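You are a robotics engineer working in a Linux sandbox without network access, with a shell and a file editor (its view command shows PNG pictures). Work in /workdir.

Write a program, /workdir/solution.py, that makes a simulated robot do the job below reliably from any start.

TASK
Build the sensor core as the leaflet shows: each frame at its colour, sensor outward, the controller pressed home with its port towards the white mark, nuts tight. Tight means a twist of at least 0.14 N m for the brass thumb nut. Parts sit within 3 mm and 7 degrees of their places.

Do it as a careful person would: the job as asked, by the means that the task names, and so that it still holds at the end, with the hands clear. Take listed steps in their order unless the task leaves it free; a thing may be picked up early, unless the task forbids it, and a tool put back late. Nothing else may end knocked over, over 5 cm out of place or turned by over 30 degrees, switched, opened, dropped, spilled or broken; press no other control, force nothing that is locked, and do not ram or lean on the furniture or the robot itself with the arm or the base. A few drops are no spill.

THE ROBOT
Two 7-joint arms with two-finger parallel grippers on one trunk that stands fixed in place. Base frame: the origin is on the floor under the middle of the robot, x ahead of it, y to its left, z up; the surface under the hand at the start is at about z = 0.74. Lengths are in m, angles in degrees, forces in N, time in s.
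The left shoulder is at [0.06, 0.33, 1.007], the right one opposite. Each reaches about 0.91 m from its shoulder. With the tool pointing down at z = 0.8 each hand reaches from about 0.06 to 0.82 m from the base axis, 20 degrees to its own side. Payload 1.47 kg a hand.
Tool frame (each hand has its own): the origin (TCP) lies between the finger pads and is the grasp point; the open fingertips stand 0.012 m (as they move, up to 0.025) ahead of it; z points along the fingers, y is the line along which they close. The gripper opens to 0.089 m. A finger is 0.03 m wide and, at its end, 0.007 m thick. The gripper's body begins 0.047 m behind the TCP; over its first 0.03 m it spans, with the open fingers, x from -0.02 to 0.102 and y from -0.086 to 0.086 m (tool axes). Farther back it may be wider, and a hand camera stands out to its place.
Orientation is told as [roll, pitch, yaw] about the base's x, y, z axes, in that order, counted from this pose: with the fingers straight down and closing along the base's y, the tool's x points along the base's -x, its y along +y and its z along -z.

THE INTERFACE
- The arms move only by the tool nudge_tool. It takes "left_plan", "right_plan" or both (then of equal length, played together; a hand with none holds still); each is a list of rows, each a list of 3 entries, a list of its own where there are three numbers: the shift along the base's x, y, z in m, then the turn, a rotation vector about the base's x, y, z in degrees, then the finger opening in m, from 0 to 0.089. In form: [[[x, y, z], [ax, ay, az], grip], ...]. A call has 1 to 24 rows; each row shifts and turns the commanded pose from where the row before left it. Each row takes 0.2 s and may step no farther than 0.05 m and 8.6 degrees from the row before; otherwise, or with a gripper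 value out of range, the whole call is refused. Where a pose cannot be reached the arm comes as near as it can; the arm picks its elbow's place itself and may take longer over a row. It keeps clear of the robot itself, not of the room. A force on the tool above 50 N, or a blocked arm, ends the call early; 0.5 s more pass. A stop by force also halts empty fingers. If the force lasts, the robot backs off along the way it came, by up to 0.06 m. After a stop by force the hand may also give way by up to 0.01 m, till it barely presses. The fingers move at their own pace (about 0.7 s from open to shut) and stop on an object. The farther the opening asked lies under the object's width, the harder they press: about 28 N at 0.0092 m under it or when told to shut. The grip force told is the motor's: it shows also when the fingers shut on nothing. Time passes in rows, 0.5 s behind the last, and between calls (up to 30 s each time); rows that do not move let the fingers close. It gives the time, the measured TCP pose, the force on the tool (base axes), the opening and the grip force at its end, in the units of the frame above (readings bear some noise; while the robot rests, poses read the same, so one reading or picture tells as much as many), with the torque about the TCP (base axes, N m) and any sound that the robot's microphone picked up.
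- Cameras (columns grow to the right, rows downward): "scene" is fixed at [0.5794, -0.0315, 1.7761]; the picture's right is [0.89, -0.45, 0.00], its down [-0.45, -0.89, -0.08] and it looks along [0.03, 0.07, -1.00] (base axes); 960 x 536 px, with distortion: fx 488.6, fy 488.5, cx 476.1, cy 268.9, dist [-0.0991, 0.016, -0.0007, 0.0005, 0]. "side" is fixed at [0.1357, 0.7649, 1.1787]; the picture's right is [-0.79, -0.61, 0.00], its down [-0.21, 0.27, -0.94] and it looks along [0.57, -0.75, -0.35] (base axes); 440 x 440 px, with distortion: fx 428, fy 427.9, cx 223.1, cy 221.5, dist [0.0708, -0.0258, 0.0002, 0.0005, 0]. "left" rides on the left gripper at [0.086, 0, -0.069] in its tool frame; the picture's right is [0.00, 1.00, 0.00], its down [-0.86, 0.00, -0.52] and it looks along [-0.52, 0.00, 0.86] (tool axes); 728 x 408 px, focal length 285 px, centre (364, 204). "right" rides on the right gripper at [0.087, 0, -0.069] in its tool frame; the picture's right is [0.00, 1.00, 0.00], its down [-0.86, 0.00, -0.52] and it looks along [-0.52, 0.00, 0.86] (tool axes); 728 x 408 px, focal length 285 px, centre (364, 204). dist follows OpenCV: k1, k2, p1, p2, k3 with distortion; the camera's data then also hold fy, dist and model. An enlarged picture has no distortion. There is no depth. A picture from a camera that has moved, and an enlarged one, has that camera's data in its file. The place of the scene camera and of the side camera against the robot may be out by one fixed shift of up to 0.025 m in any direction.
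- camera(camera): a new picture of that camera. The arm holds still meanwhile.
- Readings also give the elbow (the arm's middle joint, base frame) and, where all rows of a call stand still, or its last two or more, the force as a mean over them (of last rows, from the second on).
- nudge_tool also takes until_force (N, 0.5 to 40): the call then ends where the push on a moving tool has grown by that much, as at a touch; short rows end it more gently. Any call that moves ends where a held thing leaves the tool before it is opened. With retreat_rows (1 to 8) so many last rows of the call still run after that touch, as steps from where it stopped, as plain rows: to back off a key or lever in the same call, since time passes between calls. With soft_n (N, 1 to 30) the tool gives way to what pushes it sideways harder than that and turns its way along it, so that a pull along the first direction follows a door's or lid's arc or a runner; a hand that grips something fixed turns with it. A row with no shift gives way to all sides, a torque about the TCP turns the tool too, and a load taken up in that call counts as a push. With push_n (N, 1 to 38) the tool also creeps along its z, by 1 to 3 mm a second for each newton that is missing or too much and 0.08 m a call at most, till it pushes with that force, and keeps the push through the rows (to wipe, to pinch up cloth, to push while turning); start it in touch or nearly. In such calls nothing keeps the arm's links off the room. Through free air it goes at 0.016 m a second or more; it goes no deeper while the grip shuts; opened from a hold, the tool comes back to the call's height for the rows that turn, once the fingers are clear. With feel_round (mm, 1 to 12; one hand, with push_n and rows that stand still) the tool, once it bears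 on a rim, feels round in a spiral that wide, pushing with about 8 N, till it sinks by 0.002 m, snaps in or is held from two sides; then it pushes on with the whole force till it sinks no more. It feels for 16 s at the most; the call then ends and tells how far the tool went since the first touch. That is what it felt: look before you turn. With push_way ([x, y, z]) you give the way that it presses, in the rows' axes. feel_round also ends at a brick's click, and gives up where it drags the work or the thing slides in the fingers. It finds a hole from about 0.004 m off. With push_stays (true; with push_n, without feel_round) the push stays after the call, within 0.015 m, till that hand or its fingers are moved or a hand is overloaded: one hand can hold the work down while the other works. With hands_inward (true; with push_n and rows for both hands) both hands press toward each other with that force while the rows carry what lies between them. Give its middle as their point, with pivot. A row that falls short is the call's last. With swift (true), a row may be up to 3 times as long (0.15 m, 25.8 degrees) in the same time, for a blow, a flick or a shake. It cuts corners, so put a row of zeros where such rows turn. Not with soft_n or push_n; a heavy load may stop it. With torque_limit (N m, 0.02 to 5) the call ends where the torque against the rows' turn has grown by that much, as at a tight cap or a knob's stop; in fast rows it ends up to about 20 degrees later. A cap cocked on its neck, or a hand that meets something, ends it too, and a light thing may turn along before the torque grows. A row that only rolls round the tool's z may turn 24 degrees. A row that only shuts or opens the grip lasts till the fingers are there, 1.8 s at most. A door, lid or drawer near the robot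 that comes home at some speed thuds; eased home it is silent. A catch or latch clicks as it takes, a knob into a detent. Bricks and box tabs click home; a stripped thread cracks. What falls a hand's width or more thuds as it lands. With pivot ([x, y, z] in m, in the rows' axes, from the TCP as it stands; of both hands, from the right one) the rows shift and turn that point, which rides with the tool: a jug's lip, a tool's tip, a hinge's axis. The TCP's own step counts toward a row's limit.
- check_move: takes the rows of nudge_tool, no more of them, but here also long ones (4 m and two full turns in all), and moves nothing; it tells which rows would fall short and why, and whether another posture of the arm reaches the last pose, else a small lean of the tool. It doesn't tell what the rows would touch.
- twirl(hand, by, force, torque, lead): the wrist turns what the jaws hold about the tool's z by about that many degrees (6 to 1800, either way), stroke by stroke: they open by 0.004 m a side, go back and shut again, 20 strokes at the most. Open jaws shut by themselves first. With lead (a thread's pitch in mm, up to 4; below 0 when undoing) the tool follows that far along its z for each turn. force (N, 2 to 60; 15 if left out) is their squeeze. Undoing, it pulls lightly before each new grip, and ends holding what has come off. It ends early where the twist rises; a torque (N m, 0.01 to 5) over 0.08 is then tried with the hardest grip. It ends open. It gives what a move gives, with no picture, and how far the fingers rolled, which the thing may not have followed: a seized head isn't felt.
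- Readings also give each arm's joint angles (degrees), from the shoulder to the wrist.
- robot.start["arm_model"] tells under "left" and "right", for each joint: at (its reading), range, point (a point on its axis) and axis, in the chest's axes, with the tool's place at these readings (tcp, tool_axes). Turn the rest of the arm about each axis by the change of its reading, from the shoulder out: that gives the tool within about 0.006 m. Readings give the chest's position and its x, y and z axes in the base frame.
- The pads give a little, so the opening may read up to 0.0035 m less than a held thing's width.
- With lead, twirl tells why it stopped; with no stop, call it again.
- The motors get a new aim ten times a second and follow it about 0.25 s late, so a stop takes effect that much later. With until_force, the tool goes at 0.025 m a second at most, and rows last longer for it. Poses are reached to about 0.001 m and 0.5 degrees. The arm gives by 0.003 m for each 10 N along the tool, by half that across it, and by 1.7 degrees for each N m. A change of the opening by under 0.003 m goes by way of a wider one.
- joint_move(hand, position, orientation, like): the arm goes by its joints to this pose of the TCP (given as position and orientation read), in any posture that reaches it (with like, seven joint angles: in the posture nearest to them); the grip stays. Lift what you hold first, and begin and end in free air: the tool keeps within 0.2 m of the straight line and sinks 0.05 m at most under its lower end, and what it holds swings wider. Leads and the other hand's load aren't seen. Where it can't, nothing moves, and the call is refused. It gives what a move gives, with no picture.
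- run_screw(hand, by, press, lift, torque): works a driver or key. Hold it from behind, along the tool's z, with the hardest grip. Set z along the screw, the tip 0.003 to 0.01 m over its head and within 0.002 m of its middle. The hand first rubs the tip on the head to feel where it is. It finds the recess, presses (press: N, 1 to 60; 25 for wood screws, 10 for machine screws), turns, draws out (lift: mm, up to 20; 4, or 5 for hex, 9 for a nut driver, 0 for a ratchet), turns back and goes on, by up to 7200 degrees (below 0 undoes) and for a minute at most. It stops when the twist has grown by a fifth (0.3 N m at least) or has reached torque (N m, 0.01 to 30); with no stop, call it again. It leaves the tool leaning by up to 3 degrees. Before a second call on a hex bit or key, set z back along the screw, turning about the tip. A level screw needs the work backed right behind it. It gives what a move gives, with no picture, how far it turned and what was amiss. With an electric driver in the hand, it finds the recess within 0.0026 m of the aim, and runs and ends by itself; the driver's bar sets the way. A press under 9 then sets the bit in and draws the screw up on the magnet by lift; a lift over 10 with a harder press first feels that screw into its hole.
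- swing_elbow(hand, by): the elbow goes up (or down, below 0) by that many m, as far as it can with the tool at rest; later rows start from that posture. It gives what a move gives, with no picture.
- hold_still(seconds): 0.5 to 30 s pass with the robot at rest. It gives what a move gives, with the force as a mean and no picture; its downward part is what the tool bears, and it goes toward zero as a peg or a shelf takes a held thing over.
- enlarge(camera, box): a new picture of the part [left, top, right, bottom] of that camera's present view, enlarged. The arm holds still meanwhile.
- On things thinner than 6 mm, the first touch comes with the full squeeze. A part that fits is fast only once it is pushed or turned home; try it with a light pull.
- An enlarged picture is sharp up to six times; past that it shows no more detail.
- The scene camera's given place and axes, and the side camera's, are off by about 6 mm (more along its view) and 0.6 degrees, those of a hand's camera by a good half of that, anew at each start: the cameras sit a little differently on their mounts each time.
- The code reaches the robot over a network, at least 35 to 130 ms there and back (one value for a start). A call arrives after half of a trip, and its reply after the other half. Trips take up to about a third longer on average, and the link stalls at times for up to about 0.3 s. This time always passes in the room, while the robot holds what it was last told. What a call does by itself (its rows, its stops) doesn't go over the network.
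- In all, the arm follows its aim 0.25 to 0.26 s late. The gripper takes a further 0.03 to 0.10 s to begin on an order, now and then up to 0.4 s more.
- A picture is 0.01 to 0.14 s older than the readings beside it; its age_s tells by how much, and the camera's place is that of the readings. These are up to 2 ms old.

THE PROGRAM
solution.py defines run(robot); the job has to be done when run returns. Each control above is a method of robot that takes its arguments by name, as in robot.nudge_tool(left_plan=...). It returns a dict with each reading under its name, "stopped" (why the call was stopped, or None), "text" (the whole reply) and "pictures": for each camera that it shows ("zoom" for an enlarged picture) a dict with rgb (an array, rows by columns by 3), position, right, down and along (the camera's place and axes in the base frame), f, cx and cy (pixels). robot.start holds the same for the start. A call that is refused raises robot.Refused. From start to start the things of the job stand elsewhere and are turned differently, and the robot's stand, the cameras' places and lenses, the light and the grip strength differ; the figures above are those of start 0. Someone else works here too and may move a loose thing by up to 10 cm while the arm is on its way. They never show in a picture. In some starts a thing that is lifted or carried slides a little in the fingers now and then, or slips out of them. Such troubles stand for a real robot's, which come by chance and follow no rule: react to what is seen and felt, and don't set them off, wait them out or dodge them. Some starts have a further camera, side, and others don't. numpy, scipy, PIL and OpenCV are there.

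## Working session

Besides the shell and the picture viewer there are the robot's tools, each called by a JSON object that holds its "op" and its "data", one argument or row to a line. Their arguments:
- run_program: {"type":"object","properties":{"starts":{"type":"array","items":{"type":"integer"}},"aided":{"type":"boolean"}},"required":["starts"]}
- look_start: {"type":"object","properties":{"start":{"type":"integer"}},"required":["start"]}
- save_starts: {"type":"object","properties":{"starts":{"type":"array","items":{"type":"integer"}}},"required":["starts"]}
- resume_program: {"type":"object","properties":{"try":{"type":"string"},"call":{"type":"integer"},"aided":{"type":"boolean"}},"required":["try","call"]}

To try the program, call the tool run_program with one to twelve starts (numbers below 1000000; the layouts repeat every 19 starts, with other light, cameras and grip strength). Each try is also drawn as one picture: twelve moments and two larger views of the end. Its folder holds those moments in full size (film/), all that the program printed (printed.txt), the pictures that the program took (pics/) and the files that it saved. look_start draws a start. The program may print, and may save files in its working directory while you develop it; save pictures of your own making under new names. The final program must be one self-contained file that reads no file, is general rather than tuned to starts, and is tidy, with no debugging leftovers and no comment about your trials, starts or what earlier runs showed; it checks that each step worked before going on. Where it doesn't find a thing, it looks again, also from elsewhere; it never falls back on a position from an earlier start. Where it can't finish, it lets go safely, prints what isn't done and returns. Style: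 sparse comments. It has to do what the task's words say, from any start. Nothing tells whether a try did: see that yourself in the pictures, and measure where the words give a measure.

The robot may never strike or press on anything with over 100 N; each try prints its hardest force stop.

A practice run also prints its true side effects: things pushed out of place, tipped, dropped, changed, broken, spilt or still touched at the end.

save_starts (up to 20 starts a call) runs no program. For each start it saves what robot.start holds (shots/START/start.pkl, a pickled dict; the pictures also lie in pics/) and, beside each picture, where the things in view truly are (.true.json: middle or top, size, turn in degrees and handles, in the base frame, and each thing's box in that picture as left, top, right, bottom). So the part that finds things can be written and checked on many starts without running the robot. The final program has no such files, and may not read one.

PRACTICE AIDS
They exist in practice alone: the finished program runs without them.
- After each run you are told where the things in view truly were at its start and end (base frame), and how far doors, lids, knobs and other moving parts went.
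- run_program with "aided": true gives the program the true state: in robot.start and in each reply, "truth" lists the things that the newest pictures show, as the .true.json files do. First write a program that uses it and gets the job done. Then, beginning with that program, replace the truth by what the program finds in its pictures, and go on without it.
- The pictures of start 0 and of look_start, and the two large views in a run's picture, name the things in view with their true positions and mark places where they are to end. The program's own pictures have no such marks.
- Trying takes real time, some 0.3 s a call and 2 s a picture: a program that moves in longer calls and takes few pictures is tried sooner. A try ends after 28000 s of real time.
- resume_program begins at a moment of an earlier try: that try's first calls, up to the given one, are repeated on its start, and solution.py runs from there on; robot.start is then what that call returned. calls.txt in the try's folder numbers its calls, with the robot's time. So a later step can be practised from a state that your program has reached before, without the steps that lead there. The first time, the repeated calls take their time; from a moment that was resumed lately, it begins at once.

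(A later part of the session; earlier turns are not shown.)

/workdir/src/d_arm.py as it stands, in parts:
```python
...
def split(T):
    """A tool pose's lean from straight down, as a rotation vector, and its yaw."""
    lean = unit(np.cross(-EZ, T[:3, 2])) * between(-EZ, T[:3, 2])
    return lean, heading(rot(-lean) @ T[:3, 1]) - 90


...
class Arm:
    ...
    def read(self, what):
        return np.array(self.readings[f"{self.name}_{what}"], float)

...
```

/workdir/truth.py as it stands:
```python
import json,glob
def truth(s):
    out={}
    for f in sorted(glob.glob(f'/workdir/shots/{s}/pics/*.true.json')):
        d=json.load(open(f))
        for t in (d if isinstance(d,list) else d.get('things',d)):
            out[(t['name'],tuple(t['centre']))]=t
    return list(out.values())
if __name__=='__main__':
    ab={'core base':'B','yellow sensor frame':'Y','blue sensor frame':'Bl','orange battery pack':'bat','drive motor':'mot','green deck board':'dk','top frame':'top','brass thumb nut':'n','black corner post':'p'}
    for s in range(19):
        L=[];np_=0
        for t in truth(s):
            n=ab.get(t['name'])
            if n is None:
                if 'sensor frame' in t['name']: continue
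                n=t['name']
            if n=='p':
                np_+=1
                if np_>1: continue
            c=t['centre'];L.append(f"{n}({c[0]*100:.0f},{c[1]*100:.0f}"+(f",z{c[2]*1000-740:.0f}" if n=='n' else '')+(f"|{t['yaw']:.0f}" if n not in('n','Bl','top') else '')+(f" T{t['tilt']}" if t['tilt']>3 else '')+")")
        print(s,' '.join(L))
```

```bash
cd /workdir && cat src/c_vision.py dev.py
```

```text
# ---------------------------------------------------------------- seeing

# hue, its spread, and the depths of colour at which it begins to count and counts in full
HUES = {"red": (28, 22, 0.2, 0.45), "orange": (49, 18, 0.12, 0.3), "yellow": (75, 18, 0.22, 0.45),
        "brass": (81, 23, 0.16, 0.33), "beige": (69, 40, 0.035, 0.075), "green": (160, 47, 0.12, 0.3),
        "blue": (-113, 45, 0.1, 0.3)}


def sample(image, u):
    u = np.ascontiguousarray(u - 0.5, np.float32)
    return cv2.remap(image, u.reshape(-1, u.shape[-2], 2), None, cv2.INTER_LINEAR,
                     borderMode=cv2.BORDER_REPLICATE).reshape(*u.shape[:-1], -1)


def tones(rgb):
    """Lightness and two colour opponents on a log scale, so that shade leaves the colours be."""
    r, g, b = np.moveaxis(np.log(rgb.astype(np.float32) + 16), -1, 0)
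    return np.stack([(r + g + b) / 3, r - g, (r + g) / 2 - b], -1)


def ramp(x, low, high):
    return np.clip((x - low) / (high - low), 0, 1)


def likeness(colour, tone, grey):
    """From 0 to 1: how well the tones go by that name, where the table has that grey."""
    light, a, b = np.moveaxis(tone - grey, -1, 0)
    depth = np.hypot(a, b)
    if colour == "dark":
        return ramp(-light, 0.5, 0.95) * ramp(-depth, -0.8, -0.55)
    if colour == "vivid":
        return ramp(depth, 0.14, 0.3)
    hue, width, low, high = HUES[colour]
    like = ramp(depth, low, high) * np.exp(-(wrap(np.degrees(np.arctan2(b, a)) - hue) / width) ** 4)
    if colour == "beige":
        return like * ramp(-depth, -0.4, -0.25)
    if colour == "brass":
        glare = ramp(tone[..., 0] + tone[..., 2] / 3, 5.5, 5.56) * ramp(light, 0.05, 0.15)
        return np.maximum(like, 0.85 * glare)
    return like


def slopes(image, blur):
    image = cv2.GaussianBlur(image, (0, 0), blur)
    return [cv2.Sobel(image, cv2.CV_32F, *order, scale=1 / 8) for order in ((1, 0), (0, 1))]


class View:
    """A picture with its camera's pose; hiders are the shapes known to stand in the way."""

    def __init__(self, picture, camera, hiders=()):
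        self.rgb, self.f = picture["rgb"], picture["f"]
        self.centre = np.array([picture["cx"], picture["cy"]])
        self.size = np.array(self.rgb.shape[1::-1])
        self.camera, self.hiders, self.levels = camera, list(hiders), {}

    @property
    def eye(self):
        return self.camera[:3, 3]

    @cached_property
    def tones(self):
        return tones(self.rgb)

    @cached_property
    def slopes(self):
        return slopes(self.tones, 0.9)

    def project(self, points):
        local = (points - self.eye) @ self.camera[:3, :3]
        return self.centre + self.f * local[..., :2] / np.maximum(local[..., 2:], 1e-3)

    def inside(self, u, border=4):
        return ((u > border) & (u < self.size - border)).all(-1)

    @cached_property
    def grey(self):
        line = np.linspace(0, 1, 40)
        u = self.project(np.array([[0.3 + 0.5 * a, b - 0.5, TABLE] for a in line for b in line]))
        if self.inside(u).sum() < 200:
            u = np.array(list(product(line, line))) * self.size
        tone = sample(self.tones, u[self.inside(u)][None])[0]
        return np.median(tone[tone[:, 0] >= np.percentile(tone[:, 0], 25)], 0)

    def colours(self, shape, T, hiders=()):
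        """For each of the shape's colour marks in sight: whether it should show, and how well it does."""
        points = apply(T, np.array([p for _, p in shape.marks]))
        u = self.project(points)
        seen = self.inside(u)
        for other, where in [(shape, T), *self.hiders, *hiders]:
            seen &= ~other.hides(apply(inv(where), points), apply(inv(where), self.eye), 0)
        tone = sample(self.tones, u[None] + np.array([[-0.7, -0.7], [0.7, 0.7]])[:, None]).mean(0)
        return [(" " not in name, likeness(name.split()[-1], t, self.grey))
                for (name, _), t, ok in zip(shape.marks, tone, seen) if ok]

    def outline(self, shape, T, hiders=(), most=700):
        """Visible edge points, their pixels and normals, and the pixels' motion per metre."""
        points, along = shape.seen(T, self.eye, [*self.hiders, *hiders], most)
        u = self.project(points)
        keep = self.inside(u)
        points, along, u = points[keep], along[keep], u[keep]
        motion = np.stack([self.project(points + e * 1e-5) - u for e in np.eye(3)], -1) * 1e5
        tangent = unit(np.einsum("nij,nj->ni", motion, along))
        return points, u, np.c_[-tangent[:, 1], tangent[:, 0]], motion

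    def match(self, shape, T, reach, hiders=()):
        """For each edge point: its place, its normal, the offset to the picture's edge and a weight."""
        points, u, normal, motion = self.outline(shape, T, hiders)
        if len(points) < 3:
            return np.zeros((0, 3)), np.zeros((0, 3)), np.zeros(0), np.zeros(0)
        pull = np.einsum("ni,nij->nj", normal, motion)
        scale = np.linalg.norm(pull, axis=1)
        span = max(reach * np.median(scale), 1.5)
        steps = np.arange(-np.ceil(span) - 1, np.ceil(span) + 1.1, 0.5)
        tangent = np.c_[normal[:, 1], -normal[:, 0]]
        spots = (u[:, None, None] + steps[:, None] * normal[:, None, None]
                 + np.array([-1.5, 0, 1.5])[:, None, None] * tangent[:, None, None])
        across = sum(sample(g, spots).mean(1) * normal[:, k, None, None] for k, g in enumerate(self.slopes))
        aside = sum(sample(g, spots[:, 1]) * tangent[:, k, None, None] for k, g in enumerate(self.slopes))
        strength = np.linalg.norm(across, axis=-1)
        left, here, right = strength[:, :-2], strength[:, 1:-1], strength[:, 2:]
        peak = (here >= left) & (here > right) & (here > 1.7 * np.linalg.norm(aside, axis=-1)[:, 1:-1])
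        merit = peak * np.sqrt(here) * np.exp(-(steps[1:-1] / span) ** 2)
        pick = np.arange(len(u)), merit.argmax(1)
        bend = np.minimum(left[pick] - 2 * here[pick] + right[pick], -1e-9)
        offset = steps[1:-1][pick[1]] + 0.25 * np.clip((left[pick] - right[pick]) / bend, -1, 1)
        weight = peak[pick] * here[pick] ** 2 / (here[pick] ** 2 + 0.025 ** 2)
        return points, pull / scale[:, None], offset / scale, weight

    def grain(self, shrink):
        """Edge directions as doubled angles, in a picture made smaller."""
        shrink = 1.25 ** max(0, round(np.log(shrink) / np.log(1.25)))
        if shrink not in self.levels:
            small = cv2.resize(self.tones, None, fx=1 / shrink, fy=1 / shrink, interpolation=cv2.INTER_AREA)
            gx, gy = slopes(small, 0.7)
            xx, xy, yy = (gx * gx).sum(-1), (gx * gy).sum(-1), (gy * gy).sum(-1)
            field = np.stack([xx - yy, 2 * xy], -1) / (xx + yy + 0.04 ** 2)[..., None]
            self.levels[shrink] = cv2.GaussianBlur(field, (0, 0), 0.6)
        return self.levels[shrink], shrink


def sweep(shape, poses, views, shifts, step, hiders=(), keep=4):
    """The best few of all the poses under all the shifts, with their scores."""
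    scores = np.zeros((len(poses), len(shifts)))
    for k, T in enumerate(poses):
        count = 0
        for view in views:
            points, u, normal, motion = view.outline(shape, T, hiders, 220)
            if len(points) < 3:
                continue
            field, shrink = view.grain(0.8 * step * view.f / norm(apply(T, shape.middle) - view.eye))
            spots = (u + (shifts @ motion.reshape(-1, 3).T).reshape(len(shifts), -1, 2)) / shrink
            doubled = np.c_[normal[:, 0] ** 2 - normal[:, 1] ** 2, 2 * normal[:, 0] * normal[:, 1]]
            scores[k] += sample(field, spots).reshape(len(shifts), -1) @ doubled.ravel()
            count += len(points)
        scores[k] /= count + 10
    found = []
    for index in np.argsort(-scores, axis=None)[:60 * keep]:
        k, j = divmod(index, len(shifts))
        T = shifted(poses[k], shifts[j])
        if all(np.abs(apply(T, shape.corners) - apply(other, shape.corners)).max() > 3 * step for _, other in found):
            found.append((scores[k, j], T))
            if len(found) == keep:
                break
    return found


def tint(shape, T, views, hiders=()):
    """Near 1 where the colours are as they should be, near 0 where they are not."""
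    marks = np.array([m for view in views for m in view.colours(shape, T, hiders)], float).reshape(-1, 2)
    wanted, like = marks.T
    return (wanted @ like) / (wanted.sum() + 0.3) - ((1 - wanted) @ like) / ((1 - wanted).sum() + 1)


def spots(shape, rest, headings, view, centre, span, keep, step=0.003):
    """The poses within span of the centre at which the picture's colours suit the shape best."""
    border = int((shape.radius + 0.03) / step)
    nx, ny = (np.asarray(span) / step * np.ones(2)).astype(int)
    x, y = np.meshgrid(*(c + np.arange(-n - border, n + border + 1) * step for c, n in zip(centre, (nx, ny))),
                       indexing="ij")
    blurred = cv2.GaussianBlur(view.tones, (0, 0), 0.3 * step * view.f / (view.eye[2] - TABLE))

    @lru_cache
    def plan_view(colour, level):
        u = view.project(np.stack([x, y, np.full_like(x, TABLE + level * step)], -1))
        return (likeness(colour, sample(blurred, u), view.grey) * view.inside(u)).astype(np.float32)

    marks = [(name, apply(rest, p)) for name, p in shape.marks
             if not shape.hides(p[None], apply(inv(rest), 10 * EZ), 0)[0] or " " not in name]
    wanted = np.array([" " not in name for name, _ in marks])
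    weights = np.where(wanted, 1 / wanted.sum(), -1 / max(1, (~wanted).sum()))
    scores = np.zeros((len(headings), 2 * nx + 1, 2 * ny + 1), np.float32)
    for score, angle in zip(scores, headings):
        R = rz(angle)
        for (name, point), weight in zip(marks, weights):
            i, j, level = np.round(R @ point / step).astype(int) + (border, border, 0)
            score += weight * plan_view(name.split()[-1], level)[i:i + 2 * nx + 1, j:j + 2 * ny + 1]
    best, found = scores.max(0), []
    while len(found) < keep and best.max() > 0.15:
        i, j = np.unravel_index(best.argmax(), best.shape)
        place = x[i + border, j + border], y[i + border, j + border], TABLE
        found.append((best[i, j], pose(rz(headings[scores[:, i, j].argmax()]), place) @ rest))
        best[max(0, i - 5):i + 6, max(0, j - 5):j + 6] = 0
    return found


def stitched(pictures, camera):
    """One view out of several enlargements from the same place."""
    f = np.median([p["f"] for p in pictures])
    boxes = [(np.array([[0, 0], p["rgb"].shape[1::-1]]) - (p["cx"], p["cy"])) * f / p["f"] for p in pictures]
    low = np.min(boxes, (0, 1))
    size = tuple((np.max(boxes, (0, 1)) - low).astype(int))
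    whole = np.zeros((*size[::-1], 3), np.uint8) + np.median(pictures[0]["rgb"], (0, 1)).astype(np.uint8)
    for p, box in sorted(zip(pictures, boxes), key=lambda pair: pair[0]["f"]):
        scale = f / p["f"]
        warp = np.c_[np.eye(2) * scale, box[0] - low + (scale - 1) / 2]
        cv2.warpAffine(p["rgb"], warp, size, whole, borderMode=cv2.BORDER_TRANSPARENT)
    return View({"rgb": whole, "f": f, "cx": -low[0], "cy": -low[1]}, camera)


def grid(span, step, first=EX, second=EY):
    line = np.arange(-round(span / step), round(span / step) + 1) * step
    return np.array([a * first + b * second for a in line for b in line if np.hypot(a, b) <= span * 1.1])


def robust_solve(J, offset, weight, reach, stiffness, drift):
    """One weighted least-squares step, held back by a prior from which the estimate is `drift` away."""
    x = np.zeros(J.shape[1])
    for _ in range(5):
        w = weight / (1 + ((offset - J @ x) / max(0.35 * reach, 0.12 * MM)) ** 2) / (0.5 * MM) ** 2
        x = np.linalg.solve((J.T * w) @ J + np.diag(stiffness), (J.T * w) @ offset - stiffness * drift)
    return x


def twist_rows(points, normals, about, axes):
    return np.c_[normals @ axes, np.radians(np.cross(points - about, normals)) @ axes]


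def twisted(T, x, about, axes):
    return shifted(turned(T, axes @ x[3:], about), axes @ x[:3])


def agreement(shape, T, views, hiders=()):
    """The share of the shape's visible edges that the pictures show where they should be."""
    hits = count = 0
    for view in views:
        _, _, offset, weight = view.match(shape, T, 0.5 * MM, hiders)
        pixel = norm(apply(T, shape.middle) - view.eye) / view.f
        hits += (weight * np.exp(-(offset / max(0.4 * MM, 1.3 * pixel)) ** 2)).sum()
        count += len(weight)
    return hits / (count + 5)


def fit(shape, T, views, play, axes=np.eye(3), about=None, hiders=(), reaches=(1.6, 1.0, 0.6, 0.4)):
    """Pulls a pose onto the pictures' edges; play is its spread in mm and degrees along the axes."""
    about = apply(T, shape.middle) if about is None else about
    stiffness = 1 / (np.array(play, float) * [MM, MM, MM, 1, 1, 1]) ** 2
    x, now = np.zeros(6), T
    for reach in np.array(reaches) * MM:
        points, normals, offset, weight = map(np.concatenate, zip(*(v.match(shape, now, reach, hiders) for v in views)))
        J = twist_rows(points, normals, about + axes @ x[:3], axes)
        x = x + robust_solve(J, offset, weight, reach, stiffness, x)
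        now = twisted(T, x, about, axes)
    return agreement(shape, now, views, hiders), now


def sighting(shape, T, view):
    """Matches for a level thing that one picture shows up to 25 mm from where it was expected."""
    middle = apply(T, shape.middle)
    poses = [turned(T, EZ * angle, middle) for angle in (-3, 0, 3)]
    found = sweep(shape, poses, [view], grid(0.025, 0.002), 0.002, keep=3)
    _, there = max((fit(shape, P, [view], (5, 5, 5, 1, 1, 5)) for _, P in found), key=lambda f: f[0])
    points = np.repeat(apply(T, shape.corners), 2, 0)
    normals = unit(np.cross(points - view.eye, np.tile(view.camera[:3, :2].T, (len(shape.corners), 1))))
    offset = ((apply(there @ inv(T), points) - points) * normals).sum(1)
    return points, normals, offset, np.ones(len(offset))


def calibrate(shape, T, views):
    """Finds the hand camera's offset on its mount from several views of one level thing."""
    stiffness = 1 / np.array([0.02, 0.02, 2e-5, 0.003, 0.003, 10, 0.005, 0.005, 0.005, 0.6, 0.6, 0.6]) ** 2
    given, about = [v.camera for v in views], apply(T, shape.middle)
    x, now = np.zeros(12), T
    for reach in np.array([6, 2.5, 1.5, 1.0, 0.6, 0.4, 0.4]) * MM:
        rows = []
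        for view in views:
            points, normals, offset, weight = sighting(shape, T, view) if now is T else view.match(shape, now, reach)
            rows.append(np.c_[twist_rows(points, normals, about, np.eye(3)),
                              -twist_rows(points, normals, view.eye, view.camera[:3, :3]), offset, weight])
        rows = np.vstack(rows)
        x = x + robust_solve(rows[:, :12], rows[:, 12], rows[:, 13], reach, stiffness, x)
        now, mount = twisted(T, x[:6], about, np.eye(3)), pose(rot(x[9:]), x[6:9])
        for view, camera in zip(views, given):
            view.camera = camera @ mount
    return mount, now
import glob,pickle,inspect,time
for f in sorted(glob.glob('/workdir/src/[a-y]_*.py')): exec(compile(open(f).read(),f,'exec'))
exec(open('/workdir/dbg.py').read())
def note(*w): print(*map(_f,w))
def snap(*a): pass
np.set_printoptions(suppress=True,linewidth=170,precision=3)
def given(pic,off=0):
    u,_,vt=np.linalg.svd(np.array([pic['right'],pic['down'],pic['along']]).T)
    return pose(u@vt,np.array(pic['position'])-off)
def draw(view,items,crop=True,scale=1,hiders=(),size=None):
    im=(255*(view.rgb[...,::-1]/255.)**.7).astype(np.uint8);us=[]
    for sh,T in items:
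        _,u,n,_=view.outline(sh,T,hiders);us.append(u)
    U=np.vstack(us) if us else np.zeros((0,2))
    x0=y0=0
    if crop and len(U):
        x0,y0=np.maximum(U.min(0)-25,0).astype(int);x1,y1=(U.max(0)+25).astype(int);im=im[y0:y1,x0:x1]
    if size: scale=min(size[0]/im.shape[1],size[1]/im.shape[0])
    im=cv2.resize(im,None,fx=scale,fy=scale,interpolation=cv2.INTER_CUBIC)
    for p in U: cv2.circle(im,tuple((((p-[x0,y0])*scale-.5)*16).astype(int)),16,(255,0,255),-1,cv2.LINE_AA,4)
    return im
def tile(ims,out,cols):
    h=max(i.shape[0] for i in ims);w=max(i.shape[1] for i in ims)
    M=np.zeros((((len(ims)+cols-1)//cols)*h,cols*w,3),np.uint8)
    for k,i in enumerate(ims): M[(k//cols)*h:(k//cols)*h+i.shape[0],(k%cols)*w:(k%cols)*w+i.shape[1]]=i
    cv2.imwrite(out,M)
def show(T): return f"{np.round(T[:3,3]*1e3,2)} yaw {heading(T[:3,0]):.2f} z {np.round(T[:3,2],3)}"
def dims(builder,sets,free,reaches=(1.2,.8,.5,.4,.3),**fixed):
    """sets: list of [T,views,play]; fits named dimensions"""
    par={k:v.default for k,v in inspect.signature(builder).parameters.items()};par.update(fixed);p0=dict(par)
    for reach in np.array(reaches)*MM:
        sh=builder(**par);D=[(builder(**{**par,k:par[k]+1e-4}).table[:,:3]-sh.table[:,:3])/1e-4 for k in free]
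        rows=[];ns=len(sets)
        for i,(T,views,play) in enumerate(sets):
            for v in views:
                P,N,o,w=v.match(sh,T,reach);loc=apply(inv(T),P)
                ix=((loc[:,None]-sh.table[None,:,:3])**2).sum(-1).argmin(1)
                J=np.zeros((len(P),6*ns));J[:,6*i:6*i+6]=twist_rows(P,N,T[:3,3],np.eye(3))
                rows.append(np.c_[J,np.array([((d[ix]@T[:3,:3].T)*N).sum(1) for d in D]).T,o,w])
        rows=np.vstack(rows)
        st=np.r_[np.concatenate([1/(np.array(s[2],float)*[MM,MM,MM,1,1,1])**2 for s in sets]),np.ones(len(free))*.25]
        x=robust_solve(rows[:,:-2],rows[:,-2],rows[:,-1],reach,st,np.r_[np.zeros(6*ns),[par[k]-p0[k] for k in free]])
        for i,s in enumerate(sets): s[0]=twisted(s[0],x[6*i:6*i+6],s[0][:3,3],np.eye(3))
        for k,d in zip(free,x[6*ns:]): par[k]+=d
    print(builder.__name__,{k:round(float(par[k]),2) for k in free})
    return builder(**par),par
def V(d): return View(d,d['camera'].copy())
def multi(pairs,views,reaches=(5,3,2,1.2,.8,.5)):
    """mount calibration from several level things"""
    n=len(pairs);st=1/np.array([0.02,0.02,0.002,0.5,0.5,10]*n+[.005]*3+[.6]*3)**2
    g=[v.camera for v in views];x=np.zeros(6*n+6);now=[T for _,T in pairs]
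    for reach in np.array(reaches)*MM:
        rows=[]
        for i,(sh,T) in enumerate(pairs):
            for v in views:
                P,N,o,w=v.match(sh,now[i],reach,[(pairs[j][0],now[j]) for j in range(n) if j!=i])
                J=np.zeros((len(P),6*n));J[:,6*i:6*i+6]=twist_rows(P,N,T[:3,3],np.eye(3))
                rows.append(np.c_[J,-twist_rows(P,N,v.eye,v.camera[:3,:3]),o,w])
        rows=np.vstack(rows);x=x+robust_solve(rows[:,:-2],rows[:,-2],rows[:,-1],reach,st,x)
        now=[twisted(T,x[6*i:6*i+6],T[:3,3],np.eye(3)) for i,(_,T) in enumerate(pairs)];m=pose(rot(x[-3:]),x[-6:-3])
        for v,c in zip(views,g): v.camera=c@m
    return m,now
from truth import truth
def scene_view(s):
    p=pickle.load(open(f'/workdir/shots/{s}/start.pkl','rb'))['pictures']['scene']
    K=np.array([[p['f'],0,p['cx']-.5],[0,p.get('fy',p['f']),p['cy']-.5],[0,0,1]])
    K2=np.array([[2*p['f'],0,2*p['cx']-.5],[0,2*p['f'],2*p['cy']-.5],[0,0,1]]);h,w=p['rgb'].shape[:2]
    m=cv2.initUndistortRectifyMap(K,np.array(p.get('dist',[0]*5),float),None,K2,(2*w,2*h),cv2.CV_32FC1)
    return View(dict(rgb=cv2.remap(p['rgb'],*m,cv2.INTER_CUBIC),f=2*p['f'],cx=2*p['cx'],cy=2*p['cy']),given(p))
def true_pose(t):
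    c=np.array(t['centre'])*1e3;n=t['name']
    if 'sensor' in n: return n.split()[0],at(*c,t['yaw'])@pose(rot(EX*90))
    k={'core base':'base','black corner post':'post','orange battery pack':'battery','drive motor':'motor','green deck board':'deck','top frame':'top','brass thumb nut':'nut'}[n]
    return k,at(c[0],c[1],t['foot_top_z'][0]*1e3,t['yaw'])
def load(path):
    """views, things, world of a snap"""
    d=pickle.load(open(path,'rb'));views=[]
    for v in d['views']:
        hid=[]
        for solids,T in v['hiders']:
            s=Shape();s.solids=solids;hid.append((s,T))
        views.append(View(dict(rgb=cv2.imdecode(v['jpg'],1),f=v['f'],cx=v['cx'],cy=v['cy']),v['camera'],hid))
    K={k.name:k for k in [BASE,BATTERY,MOTOR,DECK,CONTROLLER,POSTS,TOP,NUT,STAND,RACK,*FRAMES.values()]}
    return views,[Thing(K[n],T) for n,T in d['things']],[Thing(K[n],T,0.6,m,s) for n,T,s,m in d['world']]
import json
def pic(path):
    d=json.load(open(path.replace('.png','.json')));d['rgb']=cv2.imread(path)[...,::-1].copy()
    return View(d,given(d))
def anchor(view,shape,T,hiders=()):
    """corrects a view's camera so that the shape is at T"""
    _,P,_,_=None,None,None,None
    mid=apply(T,shape.middle)
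    f=sweep(shape,[turned(T,EZ*a,mid) for a in(-2,0,2)],[view],grid(.03,.0015),.0015,hiders,keep=3)
    s,P=max((fit(shape,P,[view],(9,9,9,2,2,2),hiders=hiders,reaches=(2.5,1.6,1,.6,.4,.3)) for _,P in f),key=lambda f:f[0])
    view.camera=T@inv(P)@view.camera
    return s
def ortho(view,T,x0,x1,y0,y1,z,ppm=12):
    x,y=np.meshgrid(np.arange(x0,x1,1/ppm),np.arange(y1,y0,-1/ppm))
    u=view.project(apply(T,np.stack([x,y,np.full_like(x,z)],-1)*MM))
    im=cv2.remap(view.rgb,(u-.5).astype(np.float32),None,cv2.INTER_CUBIC)
    im=(255*(im[...,::-1]/255.)**.55).astype(np.uint8)
    for a in range(int(np.ceil(x0/5))*5,int(x1),5):
        c=int((a-x0)*ppm);cv2.line(im,(c,0),(c,8),(0,255,255));cv2.putText(im,str(a),(c-8,20),0,.35,(0,255,255))
    for a in range(int(np.ceil(y0/5))*5,int(y1),5):
        c=int((y1-a)*ppm);cv2.line(im,(0,c),(8,c),(0,255,255));cv2.putText(im,str(a),(10,c+4),0,.35,(0,255,255))
    return im
```

```bash
cd /workdir && for s in 0; do awk '$1>=800 && $1<=1100' runs/018_start$s/log.txt | grep -v "^.* slide" | cut -c1-190 | awk 'BEGIN{n=0} /feel/{n++; if(n%6!=1) next} {print}' | head -90; done
```

```text
804 #535   snap k055_wide
808 #538 located <blue frame (610.3,244.4,785.8|10.9 t90.7) s0.80> from [<blue frame (610.9,244.9,785.0|10.6 t89.1) s0.67>] was <blue frame (610.4,244.4,785.0|-168.0 t89.1) s0.60>
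808 #538   snap k056_close
808 #538   off [52.3 162.4 -3.7] 81.9 -1.43e-05
808 #538 grasp left 9 0 w2 (610.3,244.4,838.1|-169.1 t180.0)
814 #542 before pick 0.54 [0.12 -0.44 0.00]
814 #542   snap k057_pick
820 #546 at grasp [0.00 0.00 -0.00] [0.08 0.12 0.22] [-0.50 -0.30 0.70]
821 #547 gripped 1.9 [-0.30 0.20 0.20]
823 #548 lifted 1.9 [0.00 0.20 -1.1]
839 #557 core 0.66 (510.6,79.7,740.0|-177.3) [0.22 0.88 0.00]
839 #557 in hand 0.78 [-0.19 -0.54 0.31] [-0.28 0.17 0.02]
839 #557   snap k058_held
850 #564 core 0.63 (510.3,79.3,740.0|-177.2) [-0.25 -0.37 0.00]
850 #564 in hand 0.74 [-1.9 -0.26 -1.7] [0.35 -0.22 0.00]
850 #564   snap k059_held
854 #566   feel -1.4 [-0.22 0.14] [0.33 0.35 -0.08] [0.00 0.00 0.00]
859 #572   feel 0.5 [-0.30 -0.47] [0.05 -0.06 -0.18] [0.50 -0.10 3.1]
864 #578   feel 0.9 [0.46 -0.51] [-0.06 0.13 0.12] [0.80 -3.1 5.5]
869 #584   feel 0.8 [0.42 -0.41] [-0.05 0.03 0.12] [0.10 -2.7 3.7]
874 #590   feel 1.2 [0.11 -0.64] [0.04 0.24 0.12] [0.60 -3.9 5.1]
879 #596   feel 0.9 [-0.09 -0.48] [0.14 0.24 0.12] [0.90 -3.1 4.5]
884 #602   feel 1.3 [0.85 -0.13] [-0.26 0.12 0.02] [0.00 -1.7 5.4]
889 #608   feel 1 [0.38 -0.06] [0.05 -0.06 0.22] [-0.50 -2.7 4.0]
891 #611 TROUBLE the blue frame does not go in
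893 #612 lifted 1.9 [0.20 0.30 0.60]
899 #619 core 0.64 (510.9,80.0,740.0|-176.5) [0.54 0.65 0.00]
899 #619 in hand 0.75 [-0.60 -0.11 -0.53] [-0.04 -0.16 0.10]
899 #619   snap k060_held
905 #623   feel 0.2 [-0.26 -1.1] [-0.11 0.37 0.03] [0.00 -1.00 3.8]
910 #629   feel 0.2 [0.26 -0.86] [0.12 -0.12 0.03] [-0.40 -3.8 3.7]
915 #635   feel -0 [0.15 0.02] [-0.30 0.15 -0.07] [-0.90 -3.2 2.9]
920 #641   feel 1.1 [0.08 -0.91] [-0.27 -0.25 0.13] [-0.50 -2.3 4.5]
925 #647   feel 0.6 [0.69 -0.92] [0.23 -0.31 0.03] [-1.3 -4.2 3.1]
930 #653   feel 0.3 [-0.68 -0.43] [0.09 0.28 -0.07] [0.50 -5.5 4.7]
935 #659   feel 0.8 [0.03 -0.47] [-0.09 0.07 -0.07] [0.40 -2.7 3.6]
940 #665 TROUBLE the blue frame does not go in
941 #666 lifted 1.9 [0.50 -0.30 -1.1]
948 #673 core 0.63 (510.9,80.1,740.0|-176.2) [0.06 0.10 0.00]
948 #673 in hand 0.73 [0.36 -0.04 -0.17] [0.01 -0.82 0.07]
948 #673   snap k061_held
951 #675   feel -2.4 [-0.01 0.03] [0.12 0.27 0.20] [0.00 0.00 0.00]
956 #681   feel 0.1 [0.34 -0.50] [0.21 0.37 0.20] [-0.40 -2.8 4.7]
961 #687   feel 0.5 [0.26 -0.91] [0.14 -0.13 -0.20] [0.90 -4.6 4.6]
966 #693   feel 0.4 [0.14 -0.19] [-0.30 0.44 0.11] [0.90 -4.4 4.0]
971 #699   feel 1.1 [-0.04 -0.68] [-0.16 -0.05 -0.10] [0.70 -4.5 5.7]
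976 #705   feel 0.6 [0.49 -0.54] [0.24 -0.03 0.10] [0.90 -5.4 4.7]
981 #711   feel 0.8 [-0.19 -0.35] [0.03 0.06 0.10] [2.3 -4.6 4.1]
986 #717   feel 1.6 [0.08 -0.79] [-0.37 0.03 0.00] [1.7 -2.2 5.6]
989 #720 TROUBLE the blue frame does not go in
990 #721 lifted 1.9 [-0.30 -0.30 0.60]
997 #728 core 0.6 (511.6,81.0,740.0|-175.4) [0.66 0.86 0.00]
997 #728 in hand 0.76 [0.00 0.08 0.02] [0.07 -0.15 0.04]
997 #728   snap k062_held
1003 #733   feel -0 [0.25 -0.12] [0.17 0.21 -0.06] [1.5 0.00 1.2]
1008 #739   feel 0.2 [-0.14 -0.31] [0.09 -0.00 -0.16] [1.00 0.30 2.8]
1013 #745   feel 0.8 [-0.12 -0.68] [-0.29 -0.33 0.13] [-0.20 -1.6 3.1]
1018 #751   feel 1 [0.45 -0.61] [0.09 -0.00 0.04] [-0.70 -3.7 4.3]
1023 #757   feel 0.6 [0.41 -0.58] [0.28 0.12 0.04] [-0.10 -4.1 4.6]
1028 #763   feel 0.8 [-0.26 -0.62] [0.17 0.21 0.04] [-0.20 -2.6 4.7]
1033 #769   feel 1.1 [0.41 0.04] [-0.09 -0.32 0.04] [-0.50 -2.4 4.8]
1038 #775 TROUBLE the blue frame does not go in
1040 #776 lifted 1.9 [-0.20 0.50 -0.70]
1046 #783 core 0.59 (511.6,81.5,740.0|-175.2) [0.02 0.53 0.00]
1046 #783 in hand 0.76 [-0.78 -0.12 1.9] [0.03 1.1 0.02]
1046 #783   snap k063_held
1056 #790 core 0.64 (511.9,82.1,740.0|-174.9) [0.27 0.58 0.00]
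1056 #790 in hand 0.76 [2.5 0.29 2.1] [-0.57 -0.06 -0.13]
1056 #790   snap k064_held
1067 #797 core 0.58 (511.6,81.3,740.0|-175.1) [-0.27 -0.74 0.00]
1067 #797 in hand 0.75 [-2.5 -0.24 -2.0] [0.48 0.35 0.01]
1067 #797   snap k065_held
1070 #798   feel -2.4 [-0.16 0.37] [-0.19 -0.37 -0.11] [0.00 0.00 0.00]
1075 #804   feel -0.1 [0.80 -0.73] [0.17 0.16 -0.11] [0.70 -2.5 4.3]
1080 #810   feel 0.3 [-0.07 -0.82] [0.30 -0.23 0.09] [1.5 -4.4 6.0]
1085 #816   feel 0.6 [0.58 0.05] [-0.03 0.15 -0.11] [0.60 -2.4 4.0]
1090 #822   feel 0.6 [-0.01 -0.49] [0.07 0.15 -0.11] [2.0 -3.2 2.9]
1095 #828   feel 0.4 [0.07 -0.29] [0.28 0.07 -0.11] [1.00 -3.7 3.6]
```

```bash
cd /workdir && awk '$1>=900 && $1<=1260' runs/018_start8/log.txt | grep -v "snap" | cut -c1-170 | awk 'BEGIN{n=0} /feel|slide/{n++; if(n%6!=1) next} {print}' | head -70
```

```text
901 #654   slide -44.9 [-0.03 -0.55] [-0.30 0.14 0.22] [1.5 1.00 -0.70]
908 #660   slide 0.1 [0.18 -0.08] [-0.02 0.14 0.22] [-0.10 -1.9 4.0]
917 #669 core 0.71 (442.1,84.5,740.0|136.4) [0.05 -0.00 0.00]
917 #669 confirm 0.66 (440.0,150.3,748.1|46.5 t1.0)
917 #669   off [-0.04 -0.12 0.43] 1.04 0.185
917 #669 [real 1155 cpu 58] ==== step blue frame
930 #676 located <blue frame (395.0,261.8,786.0|-26.1 t91.1) s0.82> from [<blue frame (394.6,261.2,785.7|-25.5 t89.0) s0.79>] was <blue frame (394.7,261.5,785.7|153.9 t89
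930 #676   off [-82.1 209.5 -3.5] 72.5 -0.0952
930 #676 grasp left 4 0 w2 (394.6,260.8,838.3|-26.1 t178.9)
935 #680 before pick 0.804 [-0.01 0.18 -0.00]
940 #683 at grasp [0.00 -0.00 -0.00] [-0.01 0.12 0.03] [0.40 0.10 -0.70]
941 #684 gripped 1.7 [-0.50 0.40 -0.70]
943 #685 lifted 1.7 [-0.50 -0.40 0.30]
958 #694 core 0.68 (442.1,84.8,740.0|136.3) [-0.05 0.28 -0.00]
958 #694 in hand 0.72 [0.42 -0.37 0.77] [0.08 0.14 0.16]
970 #701 core 0.7 (442.1,84.8,740.0|136.3) [-0.03 0.00 -0.00]
970 #701 in hand 0.71 [0.21 0.11 -0.72] [-0.15 -0.34 -0.06]
981 #708 core 0.69 (442.1,84.8,740.0|136.3) [0.01 0.00 -0.00]
981 #708 in hand 0.72 [-0.24 -0.15 0.76] [0.17 0.40 0.15]
981 #708 TROUBLE the blue frame keeps shifting in the fingers
984 #709 lifted 1.7 [0.30 -0.20 0.00]
990 #711 posture [33.7 6.0 -0.00 110.4 -0.07 63.7 -99.7] [25.2 6.2 8.9 110.2 -1.3 64.0 -98.9]
994 #716 core 0.69 (442.2,84.9,740.0|136.2) [0.15 0.06 -0.00]
994 #716 in hand 0.72 [0.69 0.07 -0.91] [-0.20 -0.39 -0.18]
1005 #723 core 0.68 (442.2,84.8,740.0|136.3) [-0.06 -0.07 -0.00]
1005 #723 in hand 0.73 [-1.1 -0.15 0.53] [0.11 0.39 0.05]
1016 #730 core 0.71 (442.2,84.8,740.0|136.3) [0.05 -0.05 -0.00]
1016 #730 in hand 0.7 [0.97 0.17 -0.45] [-0.14 -0.38 -0.10]
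1016 #730 TROUBLE the blue frame keeps shifting in the fingers
1020 #731 lifted 1.7 [0.30 0.40 -0.60]
1029 #738 core 0.68 (442.0,84.8,740.0|136.3) [-0.18 0.06 0.00]
1029 #738 in hand 0.7 [-0.40 -0.14 0.86] [0.21 0.49 0.18]
1036 #740 posture [33.7 6.0 -0.01 110.4 -0.18 63.7 -99.7] [25.0 5.9 9.0 110.7 -1.2 63.3 -98.9]
1040 #745 core 0.71 (442.1,84.8,740.0|136.3) [0.02 -0.02 -0.00]
1040 #745 in hand 0.72 [-0.08 0.12 -0.74] [-0.13 -0.51 -0.10]
1052 #752 core 0.67 (442.2,84.8,740.0|136.3) [0.14 0.03 -0.00]
1052 #752 in hand 0.72 [-0.41 -0.05 1.3] [0.08 0.49 0.07]
1052 #752 TROUBLE the blue frame keeps shifting in the fingers
1055 #753 lifted 1.7 [0.10 -0.20 -0.60]
1065 #760 core 0.71 (442.2,84.8,740.0|136.2) [-0.01 -0.05 -0.00]
1065 #760 in hand 0.72 [0.78 0.05 -0.27] [-0.22 -0.43 -0.11]
1076 #767 core 0.69 (442.1,84.8,740.0|136.3) [-0.08 0.04 -0.00]
1076 #767 in hand 0.72 [-0.63 -0.09 0.50] [0.20 0.33 0.11]
1083 #769 posture [33.7 5.9 -0.00 110.4 -0.04 63.7 -99.8] [25.0 6.1 9.1 110.2 -1.3 63.9 -98.9]
1087 #774 core 0.7 (442.1,84.8,740.0|136.3) [-0.03 0.01 -0.00]
1087 #774 in hand 0.71 [0.29 0.15 -0.53] [-0.17 -0.30 -0.07]
1087 #774 TROUBLE the blue frame keeps shifting in the fingers
1090 #775 lifted 1.7 [-0.10 0.40 -0.70]
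1100 #782 core 0.7 (442.2,84.6,740.0|136.3) [0.09 -0.18 -0.00]
1100 #782 in hand 0.76 [-0.28 -0.15 0.33] [0.20 0.30 0.11]
1111 #789 core 0.72 (442.1,84.8,740.0|136.3) [-0.06 0.11 -0.00]
1111 #789 in hand 0.73 [0.46 0.04 -0.46] [-0.18 -0.29 -0.09]
1123 #796 core 0.68 (442.1,84.8,740.0|136.3) [-0.04 0.06 -0.00]
1123 #796 in hand 0.71 [-0.25 -0.10 0.96] [0.18 0.30 0.05]
1123 #796 TROUBLE the blue frame keeps shifting in the fingers
1126 #797 lifted 1.7 [0.30 -0.50 0.00]
1131 #799 posture [33.7 5.9 -0.00 110.3 -0.06 63.8 -99.8] [25.9 5.9 8.1 110.4 -1.2 63.7 -98.8]
1136 #804 core 0.71 (442.1,85.0,740.0|136.3) [0.05 0.16 -0.00]
1136 #804 in hand 0.71 [0.12 0.17 -0.72] [-0.16 -0.22 -0.01]
1147 #811 core 0.67 (442.1,85.0,740.0|136.3) [0.02 0.01 -0.00]
1147 #811 in hand 0.73 [-0.34 -0.14 0.69] [0.21 0.27 0.08]
1159 #818 core 0.7 (442.1,84.8,740.0|136.3) [-0.05 -0.17 -0.00]
1159 #818 in hand 0.72 [0.46 -0.01 -1.0] [-0.25 -0.31 -0.08]
1159 #818 TROUBLE the blue frame keeps shifting in the fingers
1162 #819 lifted 1.7 [-0.20 -0.40 -0.90]
1171 #826 core 0.67 (442.1,84.9,740.0|136.3) [-0.04 0.05 -0.00]
1171 #826 in hand 0.72 [-0.25 -0.05 1.1] [0.18 0.42 0.06]
1182 #833 core 0.69 (442.1,84.7,740.0|136.3) [0.01 -0.13 -0.00]
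1182 #833 in hand 0.7 [0.12 0.22 -0.88] [-0.12 -0.45 -0.16]
1194 #840 core 0.68 (442.1,84.6,740.0|136.3) [0.05 -0.11 0.00]
```

```bash
cd /workdir && ls runs/018_start8/ | grep held | sed -n 18,30p; python3 - <<'E'
import cv2,numpy as np,glob
fs=[f for f in sorted(glob.glob('runs/018_start8/k*_held.jpg'))]
import re
log=open('runs/018_start8/log.txt').read().split('\n')
names=[l.split()[-1] for l in log if 'snap' in l and 950<int(l.split()[0])<985]
print(names)
ims=[cv2.imread(f'runs/018_start8/{n}.jpg') for n in names[:2]]
cv2.imwrite('v/a.jpg',np.vstack(ims))
ims=[cv2.imread(f'runs/018_start0/{n}.jpg') for n in ('k058_held','k059_held')]
cv2.imwrite('v/b.jpg',np.vstack(ims))
E
```

```text
k047_held.pkl
k052_held.jpg
k052_held.pkl
k057_held.jpg
k057_held.pkl
k062_held.jpg
k062_held.pkl
k063_held.jpg
k063_held.pkl
k064_held.jpg
k064_held.pkl
k065_held.jpg
k065_held.pkl
['k062_held', 'k063_held', 'k064_held']
```

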